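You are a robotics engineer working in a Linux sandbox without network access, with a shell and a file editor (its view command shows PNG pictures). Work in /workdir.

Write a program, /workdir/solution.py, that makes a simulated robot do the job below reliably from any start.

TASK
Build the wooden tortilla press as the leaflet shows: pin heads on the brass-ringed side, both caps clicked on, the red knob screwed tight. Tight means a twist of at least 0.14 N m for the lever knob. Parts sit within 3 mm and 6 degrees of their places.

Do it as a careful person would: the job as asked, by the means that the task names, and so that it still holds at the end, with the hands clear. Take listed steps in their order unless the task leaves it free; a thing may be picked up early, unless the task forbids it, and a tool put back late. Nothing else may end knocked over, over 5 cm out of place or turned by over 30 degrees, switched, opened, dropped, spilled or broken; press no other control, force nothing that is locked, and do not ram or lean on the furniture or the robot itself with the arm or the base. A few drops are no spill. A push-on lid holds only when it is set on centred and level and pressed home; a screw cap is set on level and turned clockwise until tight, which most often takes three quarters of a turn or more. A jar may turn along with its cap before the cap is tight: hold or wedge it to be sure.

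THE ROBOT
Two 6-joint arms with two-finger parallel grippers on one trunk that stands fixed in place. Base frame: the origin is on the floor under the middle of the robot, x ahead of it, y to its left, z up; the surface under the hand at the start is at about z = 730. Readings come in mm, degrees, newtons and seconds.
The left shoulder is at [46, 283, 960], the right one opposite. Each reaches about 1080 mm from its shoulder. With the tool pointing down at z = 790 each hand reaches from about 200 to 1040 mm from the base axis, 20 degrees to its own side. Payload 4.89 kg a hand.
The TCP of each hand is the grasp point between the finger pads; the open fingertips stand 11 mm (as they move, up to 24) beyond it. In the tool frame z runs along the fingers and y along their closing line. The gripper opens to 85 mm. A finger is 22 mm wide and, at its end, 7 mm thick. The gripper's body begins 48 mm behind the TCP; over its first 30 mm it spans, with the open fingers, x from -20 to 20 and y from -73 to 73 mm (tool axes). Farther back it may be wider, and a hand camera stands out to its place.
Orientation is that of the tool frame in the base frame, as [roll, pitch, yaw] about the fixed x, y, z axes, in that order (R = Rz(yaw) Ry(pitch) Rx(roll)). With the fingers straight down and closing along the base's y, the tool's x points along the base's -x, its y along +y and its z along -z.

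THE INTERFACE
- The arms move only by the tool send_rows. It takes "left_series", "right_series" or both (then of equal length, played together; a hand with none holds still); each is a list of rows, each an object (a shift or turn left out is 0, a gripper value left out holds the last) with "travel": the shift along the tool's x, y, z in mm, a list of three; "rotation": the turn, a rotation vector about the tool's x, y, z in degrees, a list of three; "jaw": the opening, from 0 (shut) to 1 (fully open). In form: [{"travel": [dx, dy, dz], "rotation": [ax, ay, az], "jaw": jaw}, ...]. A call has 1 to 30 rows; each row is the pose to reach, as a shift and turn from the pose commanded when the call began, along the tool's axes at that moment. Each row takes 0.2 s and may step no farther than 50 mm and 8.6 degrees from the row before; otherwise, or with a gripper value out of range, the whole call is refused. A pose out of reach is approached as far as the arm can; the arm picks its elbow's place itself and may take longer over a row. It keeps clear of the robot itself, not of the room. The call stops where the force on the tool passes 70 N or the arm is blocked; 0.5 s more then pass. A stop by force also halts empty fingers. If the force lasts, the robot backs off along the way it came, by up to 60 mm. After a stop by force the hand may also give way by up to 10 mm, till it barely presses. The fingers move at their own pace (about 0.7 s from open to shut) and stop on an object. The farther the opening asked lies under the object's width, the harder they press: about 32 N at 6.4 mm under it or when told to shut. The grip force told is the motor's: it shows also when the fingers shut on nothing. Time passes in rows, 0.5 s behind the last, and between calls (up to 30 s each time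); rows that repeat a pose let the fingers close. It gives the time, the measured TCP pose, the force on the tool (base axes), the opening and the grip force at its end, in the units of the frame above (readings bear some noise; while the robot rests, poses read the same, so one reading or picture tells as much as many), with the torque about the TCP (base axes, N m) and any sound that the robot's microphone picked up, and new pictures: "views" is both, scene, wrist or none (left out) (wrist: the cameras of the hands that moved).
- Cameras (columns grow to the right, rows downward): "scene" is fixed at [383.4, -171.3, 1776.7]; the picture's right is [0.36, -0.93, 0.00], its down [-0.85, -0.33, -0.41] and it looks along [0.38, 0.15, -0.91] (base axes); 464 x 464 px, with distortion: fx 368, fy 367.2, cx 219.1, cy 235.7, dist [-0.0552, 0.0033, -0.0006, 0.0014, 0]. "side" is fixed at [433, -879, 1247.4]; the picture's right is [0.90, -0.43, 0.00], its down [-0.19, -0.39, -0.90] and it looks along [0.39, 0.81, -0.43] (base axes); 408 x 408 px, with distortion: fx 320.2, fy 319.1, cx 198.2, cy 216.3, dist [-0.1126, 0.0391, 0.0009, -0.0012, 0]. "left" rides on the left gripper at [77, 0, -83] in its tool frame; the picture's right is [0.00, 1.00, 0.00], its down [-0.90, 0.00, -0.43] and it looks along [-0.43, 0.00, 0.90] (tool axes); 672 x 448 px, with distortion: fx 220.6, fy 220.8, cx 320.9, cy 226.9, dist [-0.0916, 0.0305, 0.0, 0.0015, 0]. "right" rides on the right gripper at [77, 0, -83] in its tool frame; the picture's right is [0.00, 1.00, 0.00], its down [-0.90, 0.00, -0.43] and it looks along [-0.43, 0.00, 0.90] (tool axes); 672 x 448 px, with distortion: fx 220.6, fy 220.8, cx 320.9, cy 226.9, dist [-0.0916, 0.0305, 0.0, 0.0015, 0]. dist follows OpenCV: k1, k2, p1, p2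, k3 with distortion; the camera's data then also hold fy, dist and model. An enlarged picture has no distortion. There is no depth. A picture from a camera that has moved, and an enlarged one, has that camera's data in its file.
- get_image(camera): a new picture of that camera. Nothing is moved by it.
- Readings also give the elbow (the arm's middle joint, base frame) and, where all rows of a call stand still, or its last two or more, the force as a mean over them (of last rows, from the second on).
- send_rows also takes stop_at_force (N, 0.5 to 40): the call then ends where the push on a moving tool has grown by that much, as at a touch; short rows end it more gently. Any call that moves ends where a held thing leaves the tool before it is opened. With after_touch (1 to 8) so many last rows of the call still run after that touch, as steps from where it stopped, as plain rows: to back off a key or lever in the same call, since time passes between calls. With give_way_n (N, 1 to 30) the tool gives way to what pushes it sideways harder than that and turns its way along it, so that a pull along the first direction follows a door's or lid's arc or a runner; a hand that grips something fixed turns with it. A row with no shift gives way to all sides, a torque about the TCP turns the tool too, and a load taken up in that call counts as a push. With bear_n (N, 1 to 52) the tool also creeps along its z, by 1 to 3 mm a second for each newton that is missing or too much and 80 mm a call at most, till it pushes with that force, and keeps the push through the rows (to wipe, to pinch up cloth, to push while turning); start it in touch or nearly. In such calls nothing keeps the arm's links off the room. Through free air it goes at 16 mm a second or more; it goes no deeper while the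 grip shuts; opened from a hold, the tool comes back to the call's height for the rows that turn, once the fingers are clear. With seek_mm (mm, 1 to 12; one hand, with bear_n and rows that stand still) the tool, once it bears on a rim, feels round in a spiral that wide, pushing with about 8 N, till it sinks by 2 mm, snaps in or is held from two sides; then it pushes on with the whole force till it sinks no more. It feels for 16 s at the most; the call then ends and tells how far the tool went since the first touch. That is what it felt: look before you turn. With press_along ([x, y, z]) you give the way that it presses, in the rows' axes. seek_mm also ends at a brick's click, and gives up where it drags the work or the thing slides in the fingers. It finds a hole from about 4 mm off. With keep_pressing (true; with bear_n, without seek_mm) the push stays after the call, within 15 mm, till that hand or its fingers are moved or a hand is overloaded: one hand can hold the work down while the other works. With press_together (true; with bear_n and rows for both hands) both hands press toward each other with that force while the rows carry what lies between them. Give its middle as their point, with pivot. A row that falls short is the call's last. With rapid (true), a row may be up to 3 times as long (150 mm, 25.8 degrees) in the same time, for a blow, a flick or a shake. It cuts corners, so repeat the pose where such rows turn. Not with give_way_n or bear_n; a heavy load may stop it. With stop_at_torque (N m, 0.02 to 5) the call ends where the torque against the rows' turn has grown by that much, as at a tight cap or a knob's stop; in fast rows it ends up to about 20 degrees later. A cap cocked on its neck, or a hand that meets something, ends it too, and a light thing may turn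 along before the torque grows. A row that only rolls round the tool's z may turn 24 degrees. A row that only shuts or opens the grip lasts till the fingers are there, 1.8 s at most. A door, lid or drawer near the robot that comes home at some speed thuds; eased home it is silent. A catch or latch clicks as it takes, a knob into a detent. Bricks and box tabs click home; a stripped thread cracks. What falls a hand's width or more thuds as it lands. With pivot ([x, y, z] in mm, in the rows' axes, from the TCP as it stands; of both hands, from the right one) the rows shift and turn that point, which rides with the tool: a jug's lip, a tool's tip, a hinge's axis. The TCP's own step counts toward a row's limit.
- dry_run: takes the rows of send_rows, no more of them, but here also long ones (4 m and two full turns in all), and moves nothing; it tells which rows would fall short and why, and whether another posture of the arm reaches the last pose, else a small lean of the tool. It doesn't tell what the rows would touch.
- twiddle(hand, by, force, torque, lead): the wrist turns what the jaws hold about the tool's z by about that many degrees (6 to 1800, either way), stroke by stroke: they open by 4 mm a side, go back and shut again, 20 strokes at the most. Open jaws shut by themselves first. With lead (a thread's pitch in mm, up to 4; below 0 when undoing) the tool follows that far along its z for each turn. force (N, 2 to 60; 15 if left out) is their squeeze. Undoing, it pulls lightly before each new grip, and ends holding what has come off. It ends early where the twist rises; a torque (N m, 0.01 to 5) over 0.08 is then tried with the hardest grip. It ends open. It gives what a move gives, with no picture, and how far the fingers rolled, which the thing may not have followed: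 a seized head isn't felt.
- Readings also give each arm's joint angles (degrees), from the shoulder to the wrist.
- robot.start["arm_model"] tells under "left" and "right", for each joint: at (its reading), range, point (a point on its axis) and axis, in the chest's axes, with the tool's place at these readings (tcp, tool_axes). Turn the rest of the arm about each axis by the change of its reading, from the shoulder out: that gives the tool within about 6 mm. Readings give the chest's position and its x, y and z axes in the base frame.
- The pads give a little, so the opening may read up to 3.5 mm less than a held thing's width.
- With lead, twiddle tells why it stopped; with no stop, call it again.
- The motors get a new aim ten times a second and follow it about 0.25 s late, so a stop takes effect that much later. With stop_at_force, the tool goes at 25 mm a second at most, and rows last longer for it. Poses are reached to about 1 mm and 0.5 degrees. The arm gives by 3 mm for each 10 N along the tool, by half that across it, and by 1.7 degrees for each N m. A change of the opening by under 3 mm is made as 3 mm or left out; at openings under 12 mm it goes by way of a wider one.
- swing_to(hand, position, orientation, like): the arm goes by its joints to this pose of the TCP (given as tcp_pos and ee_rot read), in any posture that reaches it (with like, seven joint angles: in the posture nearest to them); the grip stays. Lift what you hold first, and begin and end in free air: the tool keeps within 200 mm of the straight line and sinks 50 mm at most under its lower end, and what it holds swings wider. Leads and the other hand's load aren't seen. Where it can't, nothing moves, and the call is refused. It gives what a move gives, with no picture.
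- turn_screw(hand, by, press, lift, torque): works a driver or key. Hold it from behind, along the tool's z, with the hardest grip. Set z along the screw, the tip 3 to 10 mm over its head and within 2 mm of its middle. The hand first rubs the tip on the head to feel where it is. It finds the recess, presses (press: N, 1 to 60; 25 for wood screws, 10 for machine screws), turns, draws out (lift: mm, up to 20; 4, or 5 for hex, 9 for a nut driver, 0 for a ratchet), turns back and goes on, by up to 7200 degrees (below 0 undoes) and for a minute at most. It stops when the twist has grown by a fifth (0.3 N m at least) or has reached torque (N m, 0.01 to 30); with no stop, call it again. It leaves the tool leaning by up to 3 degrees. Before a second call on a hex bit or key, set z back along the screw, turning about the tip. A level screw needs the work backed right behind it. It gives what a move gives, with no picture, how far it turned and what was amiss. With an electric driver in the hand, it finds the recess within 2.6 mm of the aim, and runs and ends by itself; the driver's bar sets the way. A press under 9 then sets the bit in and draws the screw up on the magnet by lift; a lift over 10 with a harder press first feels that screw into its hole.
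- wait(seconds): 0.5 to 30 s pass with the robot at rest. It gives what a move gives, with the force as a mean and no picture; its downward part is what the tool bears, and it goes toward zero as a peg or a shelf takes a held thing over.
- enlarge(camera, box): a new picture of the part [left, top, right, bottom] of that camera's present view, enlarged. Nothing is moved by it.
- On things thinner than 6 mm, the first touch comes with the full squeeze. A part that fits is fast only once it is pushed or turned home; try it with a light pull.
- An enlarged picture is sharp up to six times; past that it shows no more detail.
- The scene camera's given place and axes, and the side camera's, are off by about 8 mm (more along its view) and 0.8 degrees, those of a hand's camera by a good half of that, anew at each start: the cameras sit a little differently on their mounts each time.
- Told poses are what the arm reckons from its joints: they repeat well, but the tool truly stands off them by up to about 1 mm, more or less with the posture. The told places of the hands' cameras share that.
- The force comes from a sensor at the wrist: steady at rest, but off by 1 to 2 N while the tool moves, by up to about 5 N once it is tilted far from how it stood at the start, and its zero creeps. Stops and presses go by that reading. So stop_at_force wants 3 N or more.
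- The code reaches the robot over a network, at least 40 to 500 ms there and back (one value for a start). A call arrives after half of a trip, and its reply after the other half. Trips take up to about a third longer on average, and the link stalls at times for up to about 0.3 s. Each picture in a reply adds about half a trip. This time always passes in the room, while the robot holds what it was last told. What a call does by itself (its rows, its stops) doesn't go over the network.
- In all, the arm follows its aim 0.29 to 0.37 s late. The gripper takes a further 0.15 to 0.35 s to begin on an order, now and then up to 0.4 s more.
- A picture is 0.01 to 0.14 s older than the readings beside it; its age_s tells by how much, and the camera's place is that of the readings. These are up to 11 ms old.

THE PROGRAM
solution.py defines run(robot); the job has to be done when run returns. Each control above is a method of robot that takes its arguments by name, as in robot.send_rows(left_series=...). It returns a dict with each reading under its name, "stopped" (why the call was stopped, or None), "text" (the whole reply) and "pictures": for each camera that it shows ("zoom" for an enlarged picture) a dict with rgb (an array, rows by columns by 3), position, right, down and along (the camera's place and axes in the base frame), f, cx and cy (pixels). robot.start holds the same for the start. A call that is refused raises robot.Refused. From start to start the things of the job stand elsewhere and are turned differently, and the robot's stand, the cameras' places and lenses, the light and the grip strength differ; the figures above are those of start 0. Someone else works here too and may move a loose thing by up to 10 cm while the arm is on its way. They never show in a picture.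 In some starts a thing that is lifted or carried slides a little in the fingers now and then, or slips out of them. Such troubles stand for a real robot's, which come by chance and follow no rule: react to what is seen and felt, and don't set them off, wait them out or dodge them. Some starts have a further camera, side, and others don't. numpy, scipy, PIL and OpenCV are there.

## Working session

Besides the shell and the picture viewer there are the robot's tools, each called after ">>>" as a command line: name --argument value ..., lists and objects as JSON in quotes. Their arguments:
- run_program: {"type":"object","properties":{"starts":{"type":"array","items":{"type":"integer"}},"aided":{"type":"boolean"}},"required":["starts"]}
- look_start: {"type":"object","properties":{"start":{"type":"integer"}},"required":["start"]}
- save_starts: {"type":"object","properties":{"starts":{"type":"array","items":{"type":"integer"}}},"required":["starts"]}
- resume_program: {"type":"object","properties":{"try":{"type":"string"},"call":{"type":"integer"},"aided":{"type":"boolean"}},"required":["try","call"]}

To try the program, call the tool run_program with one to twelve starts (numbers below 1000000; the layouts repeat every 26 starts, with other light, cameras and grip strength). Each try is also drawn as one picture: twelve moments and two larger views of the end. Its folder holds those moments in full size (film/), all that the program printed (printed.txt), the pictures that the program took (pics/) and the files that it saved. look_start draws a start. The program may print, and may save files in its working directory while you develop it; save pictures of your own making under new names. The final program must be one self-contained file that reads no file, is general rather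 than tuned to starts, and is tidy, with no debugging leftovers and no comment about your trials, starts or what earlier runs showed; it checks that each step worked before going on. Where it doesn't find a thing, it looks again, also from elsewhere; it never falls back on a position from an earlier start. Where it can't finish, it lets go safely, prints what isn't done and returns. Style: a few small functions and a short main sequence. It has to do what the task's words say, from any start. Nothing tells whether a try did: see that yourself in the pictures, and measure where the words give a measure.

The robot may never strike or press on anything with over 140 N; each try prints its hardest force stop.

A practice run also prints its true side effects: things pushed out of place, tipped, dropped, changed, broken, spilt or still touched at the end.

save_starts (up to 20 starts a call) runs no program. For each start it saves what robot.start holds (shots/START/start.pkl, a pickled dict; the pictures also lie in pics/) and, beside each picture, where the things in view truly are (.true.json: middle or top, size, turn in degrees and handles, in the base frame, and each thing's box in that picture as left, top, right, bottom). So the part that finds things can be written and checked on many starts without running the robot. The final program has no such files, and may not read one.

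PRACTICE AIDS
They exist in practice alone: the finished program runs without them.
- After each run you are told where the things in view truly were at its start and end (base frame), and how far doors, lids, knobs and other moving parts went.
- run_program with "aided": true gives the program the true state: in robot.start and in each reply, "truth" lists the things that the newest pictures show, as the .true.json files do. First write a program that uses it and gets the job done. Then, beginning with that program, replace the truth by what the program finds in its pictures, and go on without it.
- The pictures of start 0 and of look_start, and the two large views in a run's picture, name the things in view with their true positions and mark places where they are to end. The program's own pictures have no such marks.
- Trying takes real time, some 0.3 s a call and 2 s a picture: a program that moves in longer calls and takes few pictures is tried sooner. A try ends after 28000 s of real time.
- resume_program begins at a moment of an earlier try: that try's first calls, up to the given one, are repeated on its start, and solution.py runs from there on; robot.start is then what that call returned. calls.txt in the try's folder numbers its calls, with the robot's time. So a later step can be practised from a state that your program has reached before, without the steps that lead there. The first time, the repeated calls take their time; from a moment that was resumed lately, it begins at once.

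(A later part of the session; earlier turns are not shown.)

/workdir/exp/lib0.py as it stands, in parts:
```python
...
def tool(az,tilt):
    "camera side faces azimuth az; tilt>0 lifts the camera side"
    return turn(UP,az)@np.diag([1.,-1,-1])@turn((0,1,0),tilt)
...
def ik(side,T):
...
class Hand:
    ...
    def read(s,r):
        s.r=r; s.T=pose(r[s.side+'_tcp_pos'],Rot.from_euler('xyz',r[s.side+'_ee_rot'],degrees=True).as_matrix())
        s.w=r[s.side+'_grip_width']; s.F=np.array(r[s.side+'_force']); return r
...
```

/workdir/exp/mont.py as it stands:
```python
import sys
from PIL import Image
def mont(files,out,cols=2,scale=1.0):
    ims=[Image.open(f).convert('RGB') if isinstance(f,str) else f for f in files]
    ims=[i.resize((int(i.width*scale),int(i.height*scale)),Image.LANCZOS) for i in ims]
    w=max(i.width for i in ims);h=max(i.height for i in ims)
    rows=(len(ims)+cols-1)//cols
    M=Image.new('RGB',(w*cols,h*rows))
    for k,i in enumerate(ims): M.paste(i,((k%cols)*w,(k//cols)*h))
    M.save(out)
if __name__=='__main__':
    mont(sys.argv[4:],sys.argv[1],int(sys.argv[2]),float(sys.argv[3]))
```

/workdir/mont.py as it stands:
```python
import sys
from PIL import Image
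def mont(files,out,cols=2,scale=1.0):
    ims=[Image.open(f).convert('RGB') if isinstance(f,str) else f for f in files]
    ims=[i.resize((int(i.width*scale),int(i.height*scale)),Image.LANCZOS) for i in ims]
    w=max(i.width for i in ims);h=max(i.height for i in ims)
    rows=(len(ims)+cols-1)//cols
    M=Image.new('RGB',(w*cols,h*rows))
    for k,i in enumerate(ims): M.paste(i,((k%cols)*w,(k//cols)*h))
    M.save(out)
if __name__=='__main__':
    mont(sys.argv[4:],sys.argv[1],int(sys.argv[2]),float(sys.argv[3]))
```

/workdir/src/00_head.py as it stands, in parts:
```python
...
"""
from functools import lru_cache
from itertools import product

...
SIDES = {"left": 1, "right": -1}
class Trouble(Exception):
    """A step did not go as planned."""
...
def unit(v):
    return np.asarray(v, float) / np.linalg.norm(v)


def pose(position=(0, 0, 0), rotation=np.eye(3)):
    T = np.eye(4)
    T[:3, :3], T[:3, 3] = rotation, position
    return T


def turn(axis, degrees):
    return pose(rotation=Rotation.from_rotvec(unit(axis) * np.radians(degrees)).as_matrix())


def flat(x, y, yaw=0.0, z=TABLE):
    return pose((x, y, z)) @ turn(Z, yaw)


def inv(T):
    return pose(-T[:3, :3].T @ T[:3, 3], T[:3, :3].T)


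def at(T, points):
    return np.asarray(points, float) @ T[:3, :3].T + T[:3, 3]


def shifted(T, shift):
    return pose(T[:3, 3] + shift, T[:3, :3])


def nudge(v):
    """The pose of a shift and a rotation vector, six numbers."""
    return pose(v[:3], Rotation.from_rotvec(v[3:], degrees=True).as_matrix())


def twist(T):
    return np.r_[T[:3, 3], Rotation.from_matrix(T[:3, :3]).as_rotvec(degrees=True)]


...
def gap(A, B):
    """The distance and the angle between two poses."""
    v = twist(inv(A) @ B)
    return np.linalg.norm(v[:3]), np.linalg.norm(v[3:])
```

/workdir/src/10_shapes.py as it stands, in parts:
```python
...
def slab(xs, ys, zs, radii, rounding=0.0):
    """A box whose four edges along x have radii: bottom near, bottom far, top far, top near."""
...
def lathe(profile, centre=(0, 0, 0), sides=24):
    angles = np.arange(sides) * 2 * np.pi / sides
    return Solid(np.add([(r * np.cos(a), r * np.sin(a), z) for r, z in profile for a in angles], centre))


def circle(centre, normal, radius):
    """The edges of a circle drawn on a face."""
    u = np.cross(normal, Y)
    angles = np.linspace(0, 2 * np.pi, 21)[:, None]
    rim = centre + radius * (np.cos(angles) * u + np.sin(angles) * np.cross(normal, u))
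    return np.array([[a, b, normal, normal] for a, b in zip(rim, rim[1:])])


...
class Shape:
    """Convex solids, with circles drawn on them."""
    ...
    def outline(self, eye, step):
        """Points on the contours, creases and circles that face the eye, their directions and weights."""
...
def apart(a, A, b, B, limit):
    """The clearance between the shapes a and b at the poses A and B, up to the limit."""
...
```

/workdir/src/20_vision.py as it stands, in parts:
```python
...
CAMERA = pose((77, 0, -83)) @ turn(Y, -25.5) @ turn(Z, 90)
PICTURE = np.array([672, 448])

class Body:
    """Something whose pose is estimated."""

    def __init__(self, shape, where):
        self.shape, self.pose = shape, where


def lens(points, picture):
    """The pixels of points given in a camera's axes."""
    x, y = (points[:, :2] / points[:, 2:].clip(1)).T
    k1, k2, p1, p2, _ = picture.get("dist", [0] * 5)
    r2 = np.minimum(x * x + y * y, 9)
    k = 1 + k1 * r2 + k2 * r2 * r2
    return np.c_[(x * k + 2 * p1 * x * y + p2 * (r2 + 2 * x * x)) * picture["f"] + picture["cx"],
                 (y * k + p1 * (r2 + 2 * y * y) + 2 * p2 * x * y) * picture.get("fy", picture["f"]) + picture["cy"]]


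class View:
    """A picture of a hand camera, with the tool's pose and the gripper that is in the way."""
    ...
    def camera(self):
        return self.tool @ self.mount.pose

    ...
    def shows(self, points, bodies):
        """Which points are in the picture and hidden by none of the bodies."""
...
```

```bash
cd /workdir; ls shots/0 shots/0/pics; cat > exp/lay.py <<'E'
import json,glob,numpy as np
def layout(k):
    out={}
    for f in glob.glob(f'/workdir/shots/*/pics/*.true.json'):
        s=int(f.split('/')[3])
        if s%26!=k: continue
        j=json.load(open(f)); j=j if isinstance(j,list) else j.get('things',j)
        for t in j:
            if 'centre' in t: out[(t['name'],round(t['centre'][0]/8),round(t['centre'][1]/8))]=t
    return list(out.values())
if __name__=='__main__':
    for k in range(13):
        L=layout(k); print(k,'; '.join(f"{t['name'].split()[-1]} {t['centre'][0]:.0f},{t['centre'][1]:.0f},{t['yaw']:.0f} r{np.hypot(t['centre'][0]-60,abs(t['centre'][1])-420):.0f}" for t in sorted(L,key=lambda t:t['name']) if t['name'] in('press base','press lid','pressure block','press lever','hinge pin','lever knob','pin cap')))
E
python exp/lay.py; python -c "
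import json;print(open('/workdir/shots/0/pics/000_scene.true.json').read()[:1500])"
```

```text
shots/0:
pics
start.pkl

shots/0/pics:
000_left.json
000_left.png
000_left.true.json
000_right.json
000_right.png
000_right.true.json
000_scene.json
000_scene.png
000_scene.true.json
000_side.json
000_side.png
000_side.true.json
0 pin 662,221,7 r634; pin 709,185,14 r690; knob 789,-217,-44 r757; cap 743,105,86 r752; cap 713,-165,142 r701; base 831,-42,-94 r859; lever 873,-376,-82 r814; lid 900,192,139 r870; block 863,-262,148 r818
1 pin 707,124,12 r711; pin 803,198,16 r775; knob 705,-390,111 r646; cap 780,-326,-159 r726; cap 872,-360,-158 r814; base 904,-103,-95 r902; lever 972,-360,-178 r914; lid 916,192,-180 r886; block 822,-273,91 r776
2 pin 710,98,8 r725; pin 794,220,37 r761; knob 885,-309,32 r832; cap 945,-262,25 r899; cap 1001,-316,-98 r947; base 833,-83,72 r843; lever 823,-471,-77 r765; lid 931,176,7 r905; block 715,-316,143 r663
3 pin 646,164,22 r639; pin 699,138,8 r698; knob 881,-304,5 r829; cap 724,-9,-33 r781; cap 697,-403,137 r637; base 766,-176,-86 r747; lever 870,-473,102 r812; lid 882,83,-96 r888; block 993,-160,118 r969
4 pin 713,132,-7 r714; pin 829,247,23 r788; knob 826,-293,34 r776; cap 780,-199,-164 r753; cap 956,-228,30 r916; base 826,-52,79 r850; lever 1004,-157,179 r980; lid 971,153,-92 r949; block 721,-402,-102 r661
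5 pin 660,52,13 r704; pin 682,160,-17 r674; knob 912,-298,153 r861; cap 892,-247,85 r850; cap 1018,-250,-97 r973; base 863,-110,-96 r861; lever 815,-518,-104 r761; lid 873,201,-177 r842; block 654,-103,-14 r673
6 pin 721,0,42 r783; pin 778,117,11 r779; knob 991,-336,-35 r935; cap 711,-388,-128 r652; cap 875,-46,-76 r897; base 841,-168,85 r821; lever 916,-488,102 r859; lid 965,88,-96 r964; block 857,-348,99 r800
7 pin 685,136,-1 r686; pin 738,124,10 r740; knob 860,-505,-76 r805; cap 877,5,-120 r916; cap 986,-408,173 r926; base 835,-135,-91 r826; lever 815,-405,-76 r755; lid 876,149,-98 r860; block 844,-275,-124 r797
8 pin 666,164,-16 r658; pin 736,210,13 r708; knob 907,-241,-90 r866; cap 961,-245,-15 r918; cap 648,-260,-120 r609; base 814,-79,-85 r828; lever 765,-436,145 r705; lid 879,158,25 r860; block 820,-231,65 r783
9 pin 681,146,8 r679; pin 749,94,16 r762; knob 764,-279,-38 r718; cap 677,-148,-163 r674; cap 795,-526,-149 r743; base 850,-132,-88 r841; lever 794,-428,68 r734; lid 906,129,73 r895; block 679,-299,-65 r631
10 pin 684,43,21 r729; pin 737,174,42 r720; knob 801,-553,175 r753; cap 736,-14,27 r789; cap 793,-322,-42 r740; base 796,-166,-98 r779; lever 793,-447,-89 r733; lid 889,171,1 r866; block 880,-311,88 r827
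11 pin 647,99,15 r669; pin 696,207,41 r671; knob 666,-9,64 r732; cap 660,-167,-164 r651; cap 973,-405,118 r913; base 863,-56,-83 r882; lever 769,-354,11 r712; lid 923,189,-87 r893; block 887,-236,-102 r847
12 pin 663,85,37 r690; pin 726,95,3 r741; knob 673,-400,-129 r613; cap 866,-333,-80 r811; cap 819,-346,86 r763; base 862,-127,105 r854; lever 857,-472,-50 r799; lid 899,135,-89 r886; block 719,-306,-147 r669
{"time_s": 0.0, "things": [{"name": "press base", "centre": [831.0, -42.0, 790.0], "size": [160.0, 250.0, 121.0], "yaw": -94.0, "tilt": 0, "foot_top_z": [730.0, 851.0], "box": [191, 194, 271, 285]}, {"name": "press lid", "centre": [900.0, 192.0, 759.0], "size": [160.0, 198.0, 59.0], "yaw": 139.0, "tilt": 0, "foot_top_z": [730.0, 789.0], "box": [139, 165, 203, 223]}, {"name": "pressure block", "centre": [863.0, -262.0, 737.0], "size": [30.0, 72.0, 14.0], "yaw": 148.0, "tilt": 0, "foot_top_z": [730.0, 744.0], "box": [291, 243, 314, 267]}, {"name": "press lever", "centre": [873.0, -376.0, 749.0], "size": [30.0, 268.0, 38.0], "yaw": -82.0, "tilt": 0, "foot_top_z": [730.0, 768.0], "box": [329, 223, 350, 308]}, {"name": "hinge pin", "centre": [662.0, 221.0, 737.0], "size": [18.0, 18.0, 91.0], "yaw": 7.0, "tilt": 94, "foot_top_z": [723.0, 751.0], "box": [119, 249, 146, 266]}, {"name": "hinge pin", "centre": [709.0, 185.0, 737.0], "size": [18.0, 18.0, 91.0], "yaw": 14.0, "tilt": 94, "foot_top_z": [723.0, 751.0], "box": [136, 241, 164, 255]}, {"name": "lever knob", "centre": [789.0, -217.0, 745.0], "size": [34.0, 34.0, 31.0], "yaw": -44.0, "tilt": 0, "foot_top_z": [730.0, 761.0], "box": [276, 263, 288, 276]}, {"name": "pin cap", "centre": [743.0, 105.0, 738.0], "size": [18.0, 18.0, 17.0], "yaw": 86.0, "tilt": 0, "foot_top_z": [730.0, 747.0], "box": [175, 245, 181, 252]}, {"name":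 "pin cap", "centre": [713.0, -165.0, 738.0], "size": [18.0, 18.0, 17.0], "yaw": 142.0, "tilt": 0, "foot_to
```

```bash
cd /workdir; python - <<'E'
s=open('src/00_head.py').read()
s=s.replace("from functools import lru_cache\n","from collections import namedtuple\nfrom functools import lru_cache\n")
s=s.replace('''def inv(T):''','''def tool(azimuth, tilt=0.0, lean=0.0):
    """The tool pointing down with its camera toward the azimuth; a tilt lifts the camera."""
    return turn(Z, azimuth) @ turn(X, 180 + lean) @ turn(Y, tilt)


def inv(T):''')
open('src/00_head.py','w').write(s)
s=open('src/15_parts.py').read()
s=s.replace("- 32.4","- 32.0").replace("def pad(side, opening, thickness=6.4):","@lru_cache(None)\ndef pad(side, opening):").replace("side * (opening / 2 + y), z) for s in (-1, 1) for x, z in outline for y in (0, thickness)])","side * (opening / 2 + y), z) for s in (-1, 1) for x, z in outline for y in (0.2, 6.7)])")
s=s.replace("(6.5 + 4.5 * np.cos(a), tip - 4.5 + 4.5 * np.sin(a))","(6.2 + 4.8 * np.cos(a), tip - 4.8 + 4.8 * np.sin(a))").replace("(11, tip - 37)","(11, tip - 37.3)")
open('src/12_gripper.py','w').write(s)
E
cat > src/15_parts.py <<'E'
# ---------------------------------------------------------------- the parts
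# A part's x runs along the hinge pins, away from the brass; it goes to its seat along its -z.

Kind = namedtuple("Kind", "shape grips spins rests")
LOW, TALL = (105, 63), (-105, 103)
SPARE = 16
ROUGH = 5.0


class Grip:
    """A pose of the tool on a part, with the pads' ends over a point and down to its height.
    A grip that costs ROUGH or more only serves to shift the part."""

    def __init__(self, orientation, width, point, cost):
        T = orientation @ pose((0, 0, 11 - fingertip(width)))
        low = min(at(T, pad(s, w).corners)[:, 2].min() for s in (-1, 1) for w in (width, width + SPARE))
        self.pose, self.width, self.cost = shifted(T, np.subtract(point, low * Z)), width, cost


def bar_grips(width, places, floor, azimuths=(90, -90), extra=0.0):
    return [Grip(tool(azimuth, tilt, lean), width, (0, y, floor),
                 extra + abs(tilt) / 20 + (ROUGH + abs(lean) / 5 if lean or y != places[0] else 0))
            for y in places for azimuth in azimuths
            for tilt, lean in [(t, 0) for t in (0, 15, -15, 30, -30, 45)] + [(0, k) for k in (12, -12, 24, -24)]]


def round_grips(width, floor, choices):
    """Grips on a round part, each by its tilt, its distance from the axis and its cost."""
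    return [Grip(tool(0, tilt), width, (-np.sign(tilt) * aside, 0, floor), cost) for tilt, aside, cost in choices]


def bores(half, y, z):
    return [circle((s * (half - 1.1), y, z), s * X, 4.4) for s in (-1, 1)]


def spins(count):
    return [turn(Z, 360 * k / count) for k in range(count)]


UPRIGHT = np.eye(4)
BASE = Kind(
    Shape([box((-80, 80), (-125, 125), (0, 28), 2.8), box((-15.8, 15.8), (-125, -119), (28, 89))]
          + [slab((s * 15.8, s * 31.6), ys, (28, top), (0, 0, 16, 16), 0.8)
             for s in (-1, 1) for ys, top in (((-125, -85), 121), ((81.3, 125), 81))],
          [c for y, z in (LOW, TALL) for c in bores(31.6, y, z) + [circle((-32.2, y, z), -X, 14)]]),
    [Grip(tool(azimuth, tilt), 63, (0, y, z - 8), abs(tilt) / 20)
     for y, z in (LOW, TALL) for azimuth in (90, -90) for tilt in (0, 20, -20)],
    spins(1), [UPRIGHT])
LID = Kind(
    Shape([box((-80, 80), (-80, 80), (0, 22), 2.8), slab((-15.1, 15.1), (-70, 118), (22, 48.2), (0, 12, 12, 0), 1.5)]
          + [lathe([(4, 48), (4, 57.7), (3, 58.7)], (0, y, 0), 12) for y in (19, -21)], bores(15.1, 105, 35)),
    bar_grips(30, (5, -50, 60), 25), spins(1), [UPRIGHT])
BLOCK = Kind(
    Shape([box((-15, 15), (-36, 36), (0, 14.1), 1.1)], [circle((0, y, 13), Z, 4.4) for y in (-20, 20)]),
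    bar_grips(30, (0,), 2, (90,)) + bar_grips(69, (0,), 2, (0,), ROUGH), spins(2), [UPRIGHT])
LEVER = Kind(
    Shape([slab((-15.1, 15.1), (-118.2, 150), (0, 26.3), (7, 0, 0, 7), 1.4),
           lathe([(2.9, 26), (2.9, 37.8)], (0, 137.1, 0), 12)], bores(15.1, -105, 13.2)),
    bar_grips(30, (16, -20, 50), 3), spins(1), [UPRIGHT])
PIN = Kind(
    Shape([lathe([(9, 0), (9, 15), (8, 16)]), lathe([(2.5, -75), (4, -73.5), (4, 0)], sides=16)]),
    round_grips(18, 1.5, [(60, 6, 0), (68, 5.5, 1), (80, 4.5, ROUGH), (105, 5, ROUGH), (-75, 5, ROUGH),
                          (-60, 6, ROUGH)]),
    spins(24), [pose((0, 0, 9)) @ turn(Y, 86.1)])
CAP = Kind(
    Shape([lathe([(9, 0), (9, 15), (7, 17)])]),
    round_grips(18, 2, [(45, 0, 0), (38, 0, 1), (60, 6, 3), (0, 0, ROUGH), (25, 0, ROUGH), (-25, 0, ROUGH)]),
    spins(24), [UPRIGHT])
KNOB = Kind(
    Shape([lathe([(10.2, 0), (10.2, 9.5)]), lathe([(10.2, 9.5), (17, 13), (17, 26), (14.3, 28.6), (8, 30.7)])]),
    round_grips(34, 12, [(0, 0, 0), (20, 0, ROUGH), (40, 0, ROUGH), (-25, 0, ROUGH)]),
    spins(24), [UPRIGHT])


class Body:
    """Something whose pose is estimated."""

    def __init__(self, shape, where):
        self.shape, self.pose = shape, where


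class Part(Body):
    """A part of the press. Its seat is a pose on its host; it sets out for it from so far above."""

    def __init__(self, name, kind, host=None, seat=None, run=0.0):
        super().__init__(kind.shape, None)
        self.name, self.kind, self.host, self.seat, self.run = name, kind, host, seat, run
        self.fitted = False

    @property
    def home(self):
        """Where the part belongs, with its host as it stands or as it will."""
        return self.pose if self.host is None else (self.host.pose if self.host.fitted else self.host.home) @ self.seat


def kit():
    """The parts in the leaflet's order."""
    base = Part("base", BASE)
    lid = Part("lid", LID, base, pose((0, 0, 28)), 105)
    block = Part("block", BLOCK, lid, pose((0, -1, 48)), 25)
    lever = Part("lever", LEVER, base, pose((0, 0, 90)), 45)
    knob = Part("knob", KNOB, lever, pose((0, 137.1, 26)), 30)
    low, tall = ([Part(f"{name} pin", PIN, base, pose((-32.2, *hinge)) @ turn(Y, -90), 84),
                  Part(f"{name} cap", CAP, base, pose((32, *hinge)) @ turn(Y, 90), 22)]
                 for name, hinge in (("lid", LOW), ("lever", TALL)))
    return [base, lid, *low, block, lever, *tall, knob]
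E
python - <<'E'
s=open('/workdir/src/20_vision.py').read()
i=s.index('class Body'); j=s.index('def lens')
s=s[:i]+s[j:]
open('/workdir/src/20_vision.py','w').write(s)
E
cat > src/30_arm.py <<'E'
# ---------------------------------------------------------------- arms

SHOULDER = np.array([60.0, 420.0, 960.0])
UPPER_ARM, FOREARM, OFFSET, WRIST_LINK, TOOL_LENGTH = 425.0, 392.0, 134.0, 100.0, 242.0
MIRROR = np.diag([1.0, -1.0, 1.0, 1.0])


def cross(a, b):
    return np.array([a[1] * b[2] - a[2] * b[1], a[2] * b[0] - a[0] * b[2], a[0] * b[1] - a[1] * b[0]])


def joints(side, T):
    """The six joint angles that put the tool at a pose, or None."""
    T = T if side == "left" else MIRROR @ T @ MIRROR
    x, z = T[:3, 0], T[:3, 2]
    wrist = T[:3, 3] - TOOL_LENGTH * z - SHOULDER
    swing = np.arctan2(wrist[1], wrist[0]) + np.arcsin(min(1, OFFSET / np.hypot(*wrist[:2])))
    ahead = np.array([np.cos(swing), np.sin(swing), 0])
    across = cross(Z, ahead)
    link = unit(cross(z, across) + 1e-9)
    out, up = (wrist - WRIST_LINK * link) @ ahead, wrist[2] - WRIST_LINK * link[2]
    cosine = (out ** 2 + up ** 2 - UPPER_ARM ** 2 - FOREARM ** 2) / (2 * UPPER_ARM * FOREARM)
    if abs(cosine) > 1:
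        return None
    elbow = np.arccos(cosine)
    shoulder = np.arctan2(out, up) - np.arctan2(FOREARM * np.sin(elbow), UPPER_ARM + FOREARM * cosine)
    return np.degrees([swing, shoulder, elbow, np.arctan2(link @ ahead, link[2]), np.arcsin(z @ across),
                       np.arctan2(cross(link, x) @ z, -link @ x)])


def reached(side, angles):
    """The tool's pose at these joint angles."""
    swing, shoulder, elbow, pitch, bend, roll = np.radians(angles)
    ahead = np.array([np.cos(swing), np.sin(swing), 0])
    across = cross(Z, ahead)
    upper, fore, link = (np.sin(a) * ahead + np.cos(a) * Z for a in (shoulder, shoulder + elbow, pitch))
    z = np.sin(bend) * across + np.cos(bend) * cross(across, link)
    x = np.sin(roll) * cross(z, link) - np.cos(roll) * link
    wrist = SHOULDER + UPPER_ARM * upper + FOREARM * fore - OFFSET * across + WRIST_LINK * link
    T = pose(wrist + TOOL_LENGTH * z, np.c_[x, cross(z, x), z])
    return T if side == "left" else MIRROR @ T @ MIRROR


def strain(side, T):
    """How awkward a pose is for the arm; infinite where it is out of reach."""
    angles = joints(side, T) if T[2, 2] < -0.5 else None
    if angles is None or angles[2] < 18 or abs(angles[5]) > 168:
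        return np.inf
    return (max(0, 48 - angles[2]) / 15) ** 2 + (max(0, abs(angles[5]) - 120) / 30) ** 2 + (T[2, 1] / 0.3) ** 2


def line(A, B, step=25.0):
    """Poses along the straight way from A to B."""
    distance, angle = gap(A, B)
    count = int(max(distance / step, angle / 5)) + 1
    return [A @ nudge(twist(inv(A) @ B) * k / count) for k in range(1, count + 1)]


class Hand:
    """An arm with its gripper and camera, and the part that it holds."""

    def __init__(self, robot, side):
        self.robot, self.side, self.mount = robot, side, Body(None, CAMERA)
        self.part = self.hold = None
        self.read(robot.start)

    def read(self, reply, aim=None):
        """Take in a reply. The pose aimed at is kept where it was reached, as it bears no noise."""
        told = pose(reply[f"{self.side}_tcp_pos"],
                    Rotation.from_euler("xyz", reply[f"{self.side}_ee_rot"], degrees=True).as_matrix())
        self.pose = told if aim is None or reply["stopped"] or max(gap(told, aim)) > 2 else aim
        self.opening = float(np.clip(reply[f"{self.side}_grip_width"], 0, 85))
        self.force = np.array(reply[f"{self.side}_force"])
        if self.part:
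            self.part.pose = self.pose @ self.hold
        return reply

    def rows(self, path, opening=None):
        jaw = {} if opening is None else {"jaw": min(1.0, opening / 85)}
        steps = [twist(inv(self.pose) @ T) for T in path]
        return {f"{self.side}_series": [{"travel": v[:3].tolist(), "rotation": v[3:].tolist(), **jaw} for v in steps]}

    def follow(self, path, opening=None, **options):
        """Go through the poses. Tells why the hand stopped short, if it did."""
        for i in range(0, len(path), 30):
            reply = self.read(self.robot.send_rows(**self.rows(path[i:i + 30], opening), **options), path[:i + 30][-1])
            if reply["stopped"]:
                return reply["stopped"]
        return None

    def move(self, goal, step=25.0, **options):
        return self.follow(line(self.pose, goal, step), **options)

    def jaws(self, opening):
        self.follow([self.pose] * 3, opening)

    def look(self, points=None):
        """A picture, enlarged to what holds the points."""
        if points is None:
            picture = self.robot.get_image(camera=self.side)["pictures"][self.side]
        else:
            pixels = lens(at(inv(self.pose @ self.mount.pose), points), self.robot.start["pictures"][self.side])
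            low, high = pixels.min(0).clip(0, PICTURE), pixels.max(0).clip(0, PICTURE)
            half = PICTURE / 2 * np.clip(1.15 * ((high - low) / PICTURE).max(), 1 / 6, 0.7)
            middle = np.clip((low + high) / 2, half, PICTURE - half)
            frame = np.r_[middle - half, middle + half].round().astype(int).tolist()
            picture = self.robot.enlarge(camera=self.side, box=frame)["pictures"]["zoom"]
        view = View(picture, self.mount, self.opening)
        self.pose = view.tool
        if self.part:
            self.part.pose = self.pose @ self.hold
        return view
E
cat > exp/load.py <<'E'
import glob,pickle,sys,time
for f in sorted(glob.glob('/workdir/src/*.py')): exec(compile(open(f).read(),f,'exec'))
np.set_printoptions(precision=2, suppress=True, linewidth=160)
from mont import mont
from PIL import Image
E
cat > exp/t1.py <<'E'
exec(open('/workdir/exp/load.py').read())
import lib0
for s in SIDES:
    T=pose((700,-50,800))@tool(70,20,10)
    q=joints(s,T); print(q,lib0.ik(s,T),gap(reached(s,q),T))
t=time.time(); [strain('left',T) for i in range(1000)]; print(time.time()-t)
t=time.time(); [apart(gripper(30),T,BASE.shape,flat(760,-50,0),12) for i in range(100)]; print(time.time()-t)
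st=pickle.load(open('shots/0/start.pkl','rb')); print(st.keys(), st['pictures']['left'].keys())
E
python exp/t1.py
```

```text
[-31.88  61.86  44.8  103.96  17.52 -77.73] [ 31.88  61.86  44.8   92.7  107.52 -77.73] (np.float64(2.5359787027201907e-07), np.float64(9.91573870644024e-08))
[-12.31  43.32  86.33  87.22 -22.1  124.62] [ 12.31  43.32  86.33 132.42  67.9  124.62] (np.float64(2.3275947483113882e-07), np.float64(8.767654675587777e-08))
0.02844381332397461
0.029591083526611328
dict_keys(['stopped', 'text', 'time_s', 'left_tcp_pos', 'left_ee_rot', 'left_force', 'left_torque', 'left_grip_width', 'left_gripper_force', 'left_joint angles', 'left_elbow', 'right_tcp_pos', 'right_ee_rot', 'right_force', 'right_torque', 'right_grip_width', 'right_gripper_force', 'right_joint angles', 'right_elbow', 'chest position', 'chest axes', 'pictures', 'arm_model']) dict_keys(['position', 'right', 'down', 'along', 'f', 'cx', 'cy', 'fy', 'dist', 'model', 'age_s', 'rgb'])
```

```bash
cd /workdir; python - <<'E'
import pickle,glob,json
for f in sorted(glob.glob('shots/*/start.pkl'),key=lambda f:int(f.split('/')[1]))[:30]:
    s=pickle.load(open(f,'rb')); j=json.load(open(f.replace('start.pkl','pics/000_scene.true.json')))
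    b=[t for t in j['things'] if t['name']=='press base']
    print(f.split('/')[1],s['chest position'],b and b[0]['foot_top_z'],s['left_tcp_pos'],s['right_tcp_pos'],s['left_ee_rot'],end=' | ')
print(s['text'])
E
cat runs/006_start0/calls.txt | head -8; ls runs/006_start0 runs/006_start0/pics | head -30
```

```text
0 [0.1, 0.1, 960.0] [730.0, 851.0] [678.1, 224.4, 1047.3] [643.8, -341.6, 1047.0] [180.0, 0.0, 180.0] | 1 [-0.1, 0.1, 960.1] [730.0, 851.0] [669.1, 128.6, 983.5] [640.0, -418.9, 1049.2] [-180.0, 0.0, 180.0] | 2 [0.1, -0.0, 960.0] [730.0, 851.0] [545.4, 131.2, 1034.1] [501.1, -339.2, 1031.3] [-179.6, 0.4, 179.9] | 3 [0.1, 0.0, 960.0] [730.0, 851.0] [558.0, 54.9, 1074.1] [526.9, -336.9, 1074.6] [179.9, 0.0, 180.0] | 4 [0.1, 0.1, 960.0] [730.0, 851.0] [598.1, 73.1, 989.0] [551.8, -423.2, 1027.7] [-179.9, 0.0, 180.0] | 5 [0.1, 0.0, 959.9] [730.0, 851.0] [546.7, 124.5, 1053.2] [652.8, -368.5, 1061.1] [-180.0, -0.1, -179.9] | 6 [0.0, -0.0, 959.9] [730.0, 851.0] [536.3, 164.3, 1088.1] [628.0, -410.3, 1071.0] [180.0, 0.0, 180.0] | 7 [0.1, -0.1, 960.1] [730.0, 851.0] [594.9, 83.8, 1030.2] [534.1, -378.7, 996.7] [180.0, 0.0, 180.0] | 8 [0.0, -0.0, 960.1] [730.0, 851.0] [537.1, 159.8, 1079.9] [550.3, -401.9, 1078.7] [180.0, 0.0, -180.0] | 9 [-0.0, 0.1, 960.0] [730.0, 851.0] [558.0, 50.8, 1050.3] [675.7, -434.5, 1091.0] [-180.0, 0.0, -180.0] | 10 [0.2, -0.2, 960.0] [730.0, 851.0] [560.9, 14.0, 1031.1] [506.0, -403.3, 1071.5] [180.0, 0.0, -179.9] | 11 [0.1, 0.1, 960.1] [730.0, 851.0] [533.8, 171.3, 983.9] [558.3, -279.1, 1049.4] [-180.0, 0.0, 180.0] | 12 [0.1, 0.1, 960.1] [730.0, 851.0] [549.1, 113.1, 1044.1] [466.3, -388.5, 1085.0] [-180.0, 0.0, -180.0] | 26 [-0.0, 0.3, 960.1] [730.0, 851.0] [547.3, 121.6, 988.7] [506.1, -330.7, 1021.0] [-180.0, 0.0, -180.0] | 27 [-0.2,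 0.0, 960.1] [730.0, 851.0] [547.2, 118.8, 1089.1] [623.4, -498.3, 982.7] [-180.0, -0.1, 180.0] | 28 [0.1, -0.1, 959.9] [730.0, 851.0] [579.1, 136.7, 1075.2] [629.7, -364.1, 1081.3] [179.9, 0.0, -180.0] | 29 [0.1, 0.1, 960.0] [730.0, 851.0] [545.6, 128.3, 1043.8] [601.5, -402.3, 1017.7] [-180.0, 0.0, 180.0] | 30 [0.0, -0.2, 960.2] [730.0, 851.0] [539.1, 153.6, 1058.6] [558.6, -386.6, 1009.2] [180.0, 0.0, -179.9] | 31 [-0.1, 0.1, 960.1] [730.0, 851.0] [550.1, 110.0, 1011.8] [642.0, -318.5, 1066.2] [-180.0, 0.0, -180.0] | 32 [-0.1, 0.0, 960.0] [730.0, 851.0] [555.9, 71.5, 1083.3] [522.7, -291.4, 1030.2] [180.0, 0.0, -180.0] | 33 [0.1, -0.1, 960.0] [730.0, 851.0] [558.3, 48.9, 1059.2] [613.1, -524.4, 1006.6] [179.9, 0.0, -180.0] | 34 [0.1, 0.0, 960.0] [730.0, 851.0] [547.3, 121.3, 987.5] [488.2, -336.6, 1078.2] [-180.0, 0.0, 180.0] | 35 [-0.1, 0.0, 960.0] [730.0, 851.0] [582.8, 142.4, 1050.7] [543.9, -504.9, 995.6] [180.0, 0.0, -180.0] | 36 [-0.1, 0.0, 960.0] [730.0, 851.0] [644.6, 55.9, 1009.9] [529.3, -528.2, 1078.5] [-180.0, 0.0, 180.0] | 37 [0.1, 0.1, 960.0] [730.0, 851.0] [550.3, 107.2, 1089.0] [663.9, -368.7, 1038.4] [180.0, -0.1, -179.9] | 38 [-0.0, -0.1, 959.9] [730.0, 851.0] [549.5, 110.1, 996.0] [560.3, -515.7, 1020.7] [180.0, 0.0, -180.0] | 52 [-0.2, -0.1, 959.9] [730.0, 851.0] [596.2, 199.0, 1032.6] [669.0, -370.5, 1000.6] [-180.0, 0.0, -180.0] | 53 [0.0, 0.0, 959.8] [730.0, 851.0] [551.7, 99.6, 1091.1] [486.5, -391.4, 1040.0] [180.0, 0.0, 180.0] | 54 [0.2, -0.1, 960.0] [730.0, 851.0] [557.1, 58.4, 1026.8] [566.3, -397.2, 1062.9] [179.9, -0.1, 179.9] | 55 [-0.1, 0.0, 959.9] [730.0, 851.0] [546.2, 127.3, 1058.9] [557.2, -482.7, 1009.7] [180.0, 0.1, -180.0] | time_s: 0.0
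left_tcp_pos: [546.2, 127.3, 1058.9]
left_ee_rot: [180.0, 0.1, -180.0]
left_force: [0.0, 0.0, 0.0]
left_torque: [0.0, 0.0, 0.0]
left_grip_width: 85.1
left_gripper_force: 0.0
left_joint angles: [17.4, 9.1, 0.0, 92.5, 101.7, 90.0, 17.4]
left_elbow: [122.0, 393.0, 1380.0]
right_tcp_pos: [557.2, -482.7, 1009.7]
right_ee_rot: [-180.0, 0.0, -180.0]
right_force: [0.0, 0.0, 0.0]
right_torque: [0.0, 0.0, 0.0]
right_grip_width: 85.1
right_gripper_force: 0.0
right_joint angles: [-22.7, 1.9, 0.0, 107.9, 109.9, 90.0, -22.7]
right_elbow: [76.1, -418.9, 1384.8]
chest position: [-0.1, 0.0, 959.9]
chest axes: [[1.0, 0.0, 0.0], [0.0, 1.0, 0.0], [0.0, 0.0, 1.0]]
1 2.9 s send_rows
2 4.6 s send_rows
3 4.7 s enlarge
4 6.3 s send_rows
5 6.4 s enlarge
6 10.5 s send_rows
7 10.6 s get_image
8 10.8 s enlarge
runs/006_start0:
calls.txt
film
film.png
log.pkl
pics
printed.txt
solution.py

runs/006_start0/pics:
000_left.json
000_left.png
000_right.json
000_right.png
000_scene.json
000_scene.png
000_side.json
000_side.png
003_zoom.json
003_zoom.png
006_zoom.json
006_zoom.png
008_left.json
008_left.png
009_zoom.json
009_zoom.png
012_left.json
012_left.png
013_zoom.json
013_zoom.png
```

```bash
cd /workdir; cat > src/40_plan.py <<'E'
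# ---------------------------------------------------------------- planning

HOVER = 55.0
MARGIN = 12.0


class Cell:
    """The robot and what it knows of the table."""

    def __init__(self, robot):
        self.robot, self.parts = robot, kit()
        self.hands = [Hand(robot, side) for side in SIDES]
        self.base = self.parts[0]
        self.clutter, self.edge = np.zeros((0, 3)), 700.0

    def other(self, hand):
        return self.hands[hand is self.hands[0]]

    def bodies(self, *left_out):
        """The parts whose places are known."""
        return [part for part in self.parts if part.pose is not None and part not in left_out]

    def able(self, part):
        """The hands that can fit a part: pins come from the brass side, caps from the other."""
        brass = self.hands[int(self.base.pose[1, 0] > 0)]
        return [brass] if part.kind is PIN else [self.other(brass)] if part.kind is CAP else self.hands

    def clearance(self, shapes, bodies, limit=MARGIN):
        """How near the posed shapes come to the bodies or to other things on the table."""
        for shape, T in shapes:
            for body in bodies:
                limit = apart(shape, T, body.shape, body.pose, limit)
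            near = self.clutter[(abs(self.clutter - at(T, shape.centre)) < shape.radius + limit).all(1)]
            limit = shape.distance(at(inv(T), near), limit)
        return limit


def tool_shapes(T, opening):
    return [(gripper(round(opening)), T), (WRIST, T)]


def lowest(shapes):
    return min(at(T, shape.corners)[:, 2].min() for shape, T in shapes) - TABLE


def reach_cost(hand, T, way):
    return max(strain(hand.side, shifted(T, shift)) for shift in (0, way, way * (1, 1, 0) + max(way[2], 110) * Z))


def stances(cell, holds, poses, way, bodies):
    """For each hand and grip that work on a part at one of the poses: the cost, and that pose.
    The hand comes and goes along the way."""
    found = {}
    for hand, grip in holds:
        best = np.inf
        for cost, i in sorted((reach_cost(hand, P @ grip.pose, way), i) for i, P in enumerate(poses)):
            if cost >= best:
                break
            T, wide = poses[i] @ grip.pose, grip.width + SPARE
            if lowest(tool_shapes(T, wide)[:1]) < 1 or lowest([(WRIST, T)]) < 8:
                continue
            room = cell.clearance([s for k in (0, 0.3, 0.6, 1) for s in tool_shapes(shifted(T, k * way), wide)], bodies)
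            cost += 0.03 * (MARGIN - room) ** 2 if room > 1 else np.inf
            if cost < best:
                best, found[hand, grip] = cost, (cost + grip.cost / 2, poses[i])
    return found


def picks(cell, part, where, holds):
    return stances(cell, holds, [where @ spin for spin in part.kind.spins], HOVER * Z, cell.bodies(part))


def seatings(cell, part, bodies):
    holds = product(cell.able(part), [grip for grip in part.kind.grips if grip.cost < ROUGH])
    return stances(cell, holds, [part.home @ spin for spin in part.kind.spins], part.run * part.home[:3, 2], bodies)


Plan = namedtuple("Plan", "cost hand grip source goal")


def best_plan(sources, goals):
    """The cheapest hold that works at both ends, or None."""
    return min((Plan(sources[hold][0] + goals[hold][0], *hold, sources[hold][1], goals[hold][1])
                for hold in sources if hold in goals), key=lambda plan: plan.cost, default=None)


def relay_plan(cell, part, goals, keep_free=()):
    """A plan that shifts a part to a free spot from which it can go to its seat."""
    sources = picks(cell, part, part.pose, product(cell.hands, part.kind.grips))
    sources = dict(sorted(sources.items(), key=lambda item: item[1][0])[:12])
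    spots = [flat(x, y, yaw) @ rest for x in np.arange(cell.edge + 60, 960, 35) for y in range(-420, 301, 35)
             for yaw in range(0, 360, 360 if len(part.kind.spins) > 2 and part.kind is not PIN else 30)
             for rest in part.kind.rests]
    plans = []
    for spot in sorted(spots, key=lambda T: gap(T, part.pose)[0]):
        if (at(spot, part.shape.corners)[:, 0].min() > cell.edge + 25
                and cell.clearance([(part.shape, spot)], [*cell.bodies(part), *keep_free], 40) >= 40):
            onward = best_plan(picks(cell, part, spot, goals), goals)
            plan = onward and best_plan(sources, picks(cell, part, spot, sources))
            if plan:
                plans.append(plan._replace(cost=plan.cost + onward.cost + gap(spot, part.pose)[0] / 100))
            if len(plans) > 20:
                break
    if not plans:
        raise Trouble(f"no grip on the {part.name} is in reach")
    return min(plans, key=lambda plan: plan.cost)


def route(cell, hand, goal, opening, level):
    """Poses up to a level, across and down to the goal; None if that is too tight or out of reach."""
    def shapes(T):
        return tool_shapes(T, opening) + ([(hand.part.shape, T @ hand.hold)] if hand.part else [])

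    def raised(T):
        return shifted(T, max(0, level - lowest(shapes(T))) * Z)

    ends = [joints(hand.side, raised(T)) for T in (hand.pose, goal)]
    if ends[0] is None or ends[1] is None:
        return None
    count = int(max(gap(hand.pose, goal)[0] / 25, abs(ends[1] - ends[0]).sum() / 8)) + 1
    across = [raised(reached(hand.side, angles)) for angles in np.linspace(*ends, count + 1)]
    path = [T for A, B in zip([hand.pose] + across, across + [goal]) if max(gap(A, B)) > 0.01 for T in line(A, B, 35)]
    other = cell.other(hand)
    bodies = cell.bodies(hand.part) + [Body(*posed) for posed in tool_shapes(other.pose, other.opening)]
    needed = min(cell.clearance(shapes(T), bodies) for T in (hand.pose, goal)) - 1
    if all(joints(hand.side, T) is not None and cell.clearance(shapes(T), bodies) >= needed for T in path):
        return path
    return None


def travel(cell, hand, goal, opening=None):
    """Take the hand to a pose by a clear way: a load low over the table, an empty hand above everything."""
    for level in (25, 50, 80, 110, 145, 180, 230) if hand.part else (160, 130, 100, 70, 40, 200, 260):
        path = route(cell, hand, goal, hand.opening if opening is None else opening, level)
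        if path is not None:
            stopped = hand.follow(path, opening)
            if stopped:
                raise Trouble(f"the {hand.side} hand was stopped on its way: {stopped}")
            return
    raise Trouble(f"no clear way for the {hand.side} hand")


def park(cell, hand):
    travel(cell, hand, pose((500, 430 * SIDES[hand.side], 1020)) @ tool(180))
E
cat > src/50_measure.py <<'E'
# ---------------------------------------------------------------- measuring

def calibrate(cell, hand):
    """Find how the camera sits on the hand, from where it sees the finger pads."""
    travel(cell, hand, pose((640, 360 * SIDES[hand.side] - 60, 1030)) @ tool(180, 30))
    sights = []
    for opening in (30, 85):
        hand.jaws(opening)
        pads = Body(Shape([pad(s, hand.opening) for s in (-1, 1)]), hand.pose)
        view = hand.look(at(hand.pose, list(product((-25, 25), (-58, 58), (-35, 35)))))
        pads.pose, backs = view.tool, view.gripper.shape.solids
        sights.append((view, pads, [Body(Shape(backs[2:4] + backs[5:]), view.tool)]))
    best = (-1, CAMERA)
    for shift in product((-4, 4), repeat=3):
        hand.mount.pose = CAMERA @ pose(shift)
        support = adjust(sights, {hand.mount: (CAMERA, (5, 5, 6, 0.5, 0.5, 0.5))}, (4, 3, 2, 1.5, 1, 0.7, 0.5, 0.5))
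        best = max(best, (support, hand.mount.pose), key=lambda result: result[0])
    hand.mount.pose = best[1]
    return sights


def sight(cell, view, part):
    return view, part, [view.gripper, *cell.bodies(part)]


def on_table(part, mm, degrees):
    """How a part that stands on something may be off."""
    return pose(at(part.pose, part.shape.centre)), (mm, mm, 0.5, 0.05, 0.05, degrees)


def in_hand(hand, mm, degrees):
    """How a part may be off between the pads."""
    return hand.pose @ pose((0, 0, fingertip(hand.opening) - 11)), (mm, 0.3, mm, 0.5, degrees, 0.5)


def measure(cell, hand, part):
    """Look at a part from close by and correct its pose. Tells whether it is there."""
    view = hand.look(at(part.pose, part.shape.corners * 1.0 + np.sign(part.shape.corners - part.shape.centre) * 10))
    before = part.pose
    support = adjust([sight(cell, view, part)], {part: on_table(part, 5, 5)}, (5, 4, 3, 2, 1.5, 1, 0.7, 0.5, 0.5))
    if support < 0.4:
        part.pose = before
    return support >= 0.4


def aim(cell, hand, goal, above):
    """Bring the held part by eye to a place above its goal, a pose on its host."""
    part, host = hand.part, hand.part.host
    for _ in range(4):
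        region = at(host.pose @ goal, list(product((-45, 45), (-45, 45), (-15, 15))))
        view = hand.look(np.vstack([region, at(part.pose, part.shape.corners)]))
        reaches = (3, 2, 1.5, 1, 0.7, 0.5, 0.5)
        adjust([sight(cell, view, part)], {part: in_hand(hand, 3, 3)}, reaches)
        adjust([sight(cell, view, host)], {host: on_table(host, 2, 1)}, reaches)
        hand.hold = inv(hand.pose) @ part.pose
        wanted = host.pose @ goal @ pose(above)
        distance, angle = gap(part.pose, wanted)
        hand.move(wanted @ inv(hand.hold))
        if distance < 1.5 and angle < 1:
            return
    raise Trouble(f"the {part.name} could not be lined up")
E
cat > src/70_job.py <<'E'
# ---------------------------------------------------------------- handling

def take(cell, plan, part):
    """Grip a part where it lies, after a second look."""
    hand, grip = plan.hand, plan.grip
    park(cell, cell.other(hand))
    part.pose = plan.source
    travel(cell, hand, shifted(part.pose @ grip.pose, HOVER * Z), grip.width + SPARE)
    if not measure(cell, hand, part):
        raise Trouble(f"the {part.name} is not where it was")
    goal = part.pose @ grip.pose
    hand.move(shifted(goal, HOVER * Z))
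    if hand.move(goal, 5, stop_at_force=8):
        raise Trouble(f"something is in the way at the {part.name}")
    hand.jaws(0)
    if abs(hand.opening - grip.width) > 4:
        raise Trouble(f"the fingers missed the {part.name}")
    hand.part, hand.hold = part, inv(grip.pose)


def release(hand, way):
    """Open the fingers and draw back along the way."""
    hand.part = None
    hand.jaws(hand.opening + SPARE)
    hand.move(shifted(hand.pose, way))


def lower(hand, goal, force=6):
    """Bring the held part to a pose until it touches. Tells how far above it the part has stopped."""
    stopped = hand.move(goal @ pose((0, 0, 2)) @ inv(hand.hold), 4, stop_at_force=force)
    stopped or hand.move(goal @ pose((0, 0, -1.5)) @ inv(hand.hold), 1, stop_at_force=force)
    return (inv(goal) @ hand.part.pose)[2, 3]


def shift(cell, part, plan):
    take(cell, plan, part)
    hand = plan.hand
    above = shifted(plan.goal @ plan.grip.pose, 20 * Z)
    hand.move(shifted(hand.pose, 20 * Z))
    travel(cell, hand, above)
    hand.move(shifted(above, -20.5 * Z), 2.5, stop_at_force=6)
    part.pose = plan.goal
    release(hand, HOVER * Z)


def fetch(cell, part):
    """Bring a part before its seat. Gives the hand and the seat, turned as that hand holds it."""
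    goals = seatings(cell, part, cell.bodies(part))
    for _ in range(3):
        plan = best_plan(picks(cell, part, part.pose, goals), goals)
        if plan:
            take(cell, plan, part)
            plan.hand.move(shifted(plan.hand.pose, 20 * Z))
            travel(cell, plan.hand, plan.goal @ pose((0, 0, part.run)) @ plan.grip.pose)
            return plan.hand, inv(part.host.pose) @ plan.goal
        shift(cell, part, relay_plan(cell, part, goals))
    raise Trouble(f"the {part.name} could not be fetched")
E
cat > dev_common.py <<'E'


# ================================================================ development hooks
import time as _time, sys as _sys
np.set_printoptions(precision=2, suppress=True, linewidth=200)
_LOG = dict(n=0, call=0)
_adjust = adjust
def _name(b): return getattr(b, 'name', 'body')
def _overlay(view, items, name):
    im = np.ascontiguousarray(view.picture['rgb'][..., ::-1]).copy()
    for b, others, colour in items:
        eye = at(inv(b.pose), view.camera[:3, 3])
        scale = view.picture['f'] / max(np.linalg.norm(b.shape.centre - eye), .8 * b.shape.radius)
        p, _, _, l = b.shape.outline(eye, 5 / scale)
        seen = view.shows(at(b.pose, l), [b, *others])
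        for u, v in view.pixels(at(b.pose, p[seen])).round().astype(int): im[v, u] = colour; im[v, u + 1] = colour
    cv2.imwrite(name, im)
def adjust(sights, free, reaches):
    before = {b: b.pose for b in free}
    s = _adjust(sights, free, reaches)
    if len(sights) == 1 and _LOG.get('on', True):
        v, b, o = sights[0]
        if not hasattr(v, 'tag'):
            _LOG['n'] += 1; v.tag = f"o{_LOG['n']:03d}"; v.items = {}
        v.items[b] = (b, o, [(0, 0, 255), (255, 255, 0), (0, 255, 255)][len(v.items) % 3] if b not in v.items else v.items[b][2])
        _overlay(v, v.items.values(), v.tag + '.png')
        print(f"   fit {v.tag} f{v.picture['f']:.0f} {_name(b)} sup {s:.2f}", *[twist(inv(before[k]) @ k.pose) for k in free])
    return s
class _Spy:
    def __init__(s, robot): s.robot = robot
    def __getattr__(s, k):
        f = getattr(s.robot, k)
        if k in ('start', 'Refused'): return f
        def g(**kw):
            r = f(**kw); _LOG['call'] += 1; _LOG['last'] = r
            if k in ('enlarge', 'get_image'): return r
            opts = {a: b for a, b in kw.items() if not a.endswith('_series')}
            sides = [a[:-7] for a in kw if a.endswith('_series')] or [kw.get('hand', 'left')]
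            extra = [l for l in r['text'].split('\n') if not l.startswith(('left_', 'right_', 'chest', 'time_s', 'truth'))]
            if opts or extra or r['stopped']:
                print(f" #{_LOG['call']} {k} {opts}", *[f"{d[0]} p{np.array(r[d+'_tcp_pos'])} F{np.array(r[d+'_force'])} w{r[d+'_grip_width']}" for d in sides], ' / '.join(extra)[:400])
            return r
        return g
def _trace(name):
    f = globals()[name]
    def g(*a, **k):
        print(f">> #{_LOG['call']} {name}", *[_name(x) if isinstance(x, Body) else x.side if isinstance(x, Hand) else f"[{x.hand.side} cost {x.cost:.1f} grip {x.grip.cost:.1f} to {x.goal[:3,3]}]" if isinstance(x, Plan) else '' for x in a])
        return f(*a, **k)
    globals()[name] = g
def truth_pose(t):
    k = {'press base': BASE, 'press lid': LID, 'pressure block': BLOCK, 'press lever': LEVER, 'hinge pin': PIN, 'lever knob': KNOB, 'pin cap': CAP}.get(t['name'])
    if k is None: return None, None
    T = flat(*t['centre'][:2], t['yaw'] + 90 * (k is PIN)) @ k.rests[0]
    return k, shifted(T, (t['centre'] - at(T, k.shape.centre)) * (1, 1, 0))
E
cat > exp/m1.py <<'E'
for _n in ('take','shift','fetch','aim','release'): _trace(_n)
def run(robot):
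    robot=_Spy(robot); cell=Cell(robot); cell.edge=620
    for t in robot.start['truth']:
        k,T=truth_pose(t)
        if k: next(p for p in cell.parts if p.kind is k and p.pose is None).pose=T
    print([(p.name,None if p.pose is None else p.pose[:3,3]) for p in cell.parts])
    for h in cell.hands:
        calibrate(cell,h); print(twist(inv(CAMERA)@h.mount.pose))
    base,lid,pin,cap,block,lever,pin2,cap2,knob=cell.parts
    base.fitted=True
    hand,seat=fetch(cell,lid)
    aim(cell,hand,seat,(0,-1.5,105))
    hand.move(base.pose@seat@pose((0,-1.5,38))@inv(hand.hold))
    aim(cell,hand,seat,(0,-1.,38))
    print(lower(hand,base.pose@seat@pose((0,-1,1.5))))
    print(lower(hand,base.pose@seat))
    release(hand,HOVER*Z); lid.fitted=True
    measure(cell,hand,lid); print(twist(inv(lid.home)@lid.pose))
    hand,seat=fetch(cell,pin)
    aim(cell,hand,seat,(0,0,pin.run))
    aim(cell,hand,seat,(0,0,pin.run-4))
    goal=base.pose@seat
    for d in (70,60,50,40,30,20,10,3,0):
        if hand.move(goal@pose((0,0,d))@inv(hand.hold),2.5,stop_at_force=5): break
    hand.look(at(goal,list(product((-45,45),(-45,45),(-45,15)))))
    release(hand,40*goal[:3,2]); pin.fitted=True
    measure(cell,hand,base)
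    hand,seat=fetch(cell,cap)
    aim(cell,hand,seat,(0,0,cap.run))
    aim(cell,hand,seat,(0,0,cap.run-5))
    goal=base.pose@seat
    for d in (12,10,8,6,4,2,0,-2):
        if hand.move(goal@pose((0,0,d))@inv(hand.hold),1,stop_at_force=20): break
    hand.look(at(goal,list(product((-45,45),(-45,45),(-45,15)))))
    release(hand,40*goal[:3,2])
    measure(cell,hand,base)
E
cat > build.sh <<'E'
#!/bin/bash
# usage: build.sh [dev files...]
cd /workdir; python - "$@" <<'P'
import glob,sys
s='\n\n'.join(open(f).read().strip('\n')+'\n' for f in sorted(glob.glob('src/*.py')))
for f in sys.argv[1:]: s+='\n'+open(f).read()
open('solution.py','w').write(s); compile(s,'solution.py','exec'); print(s.count('\n'),'lines')
P
E
chmod +x build.sh; ./build.sh dev_common.py exp/m1.py
```

```text
923 lines
```

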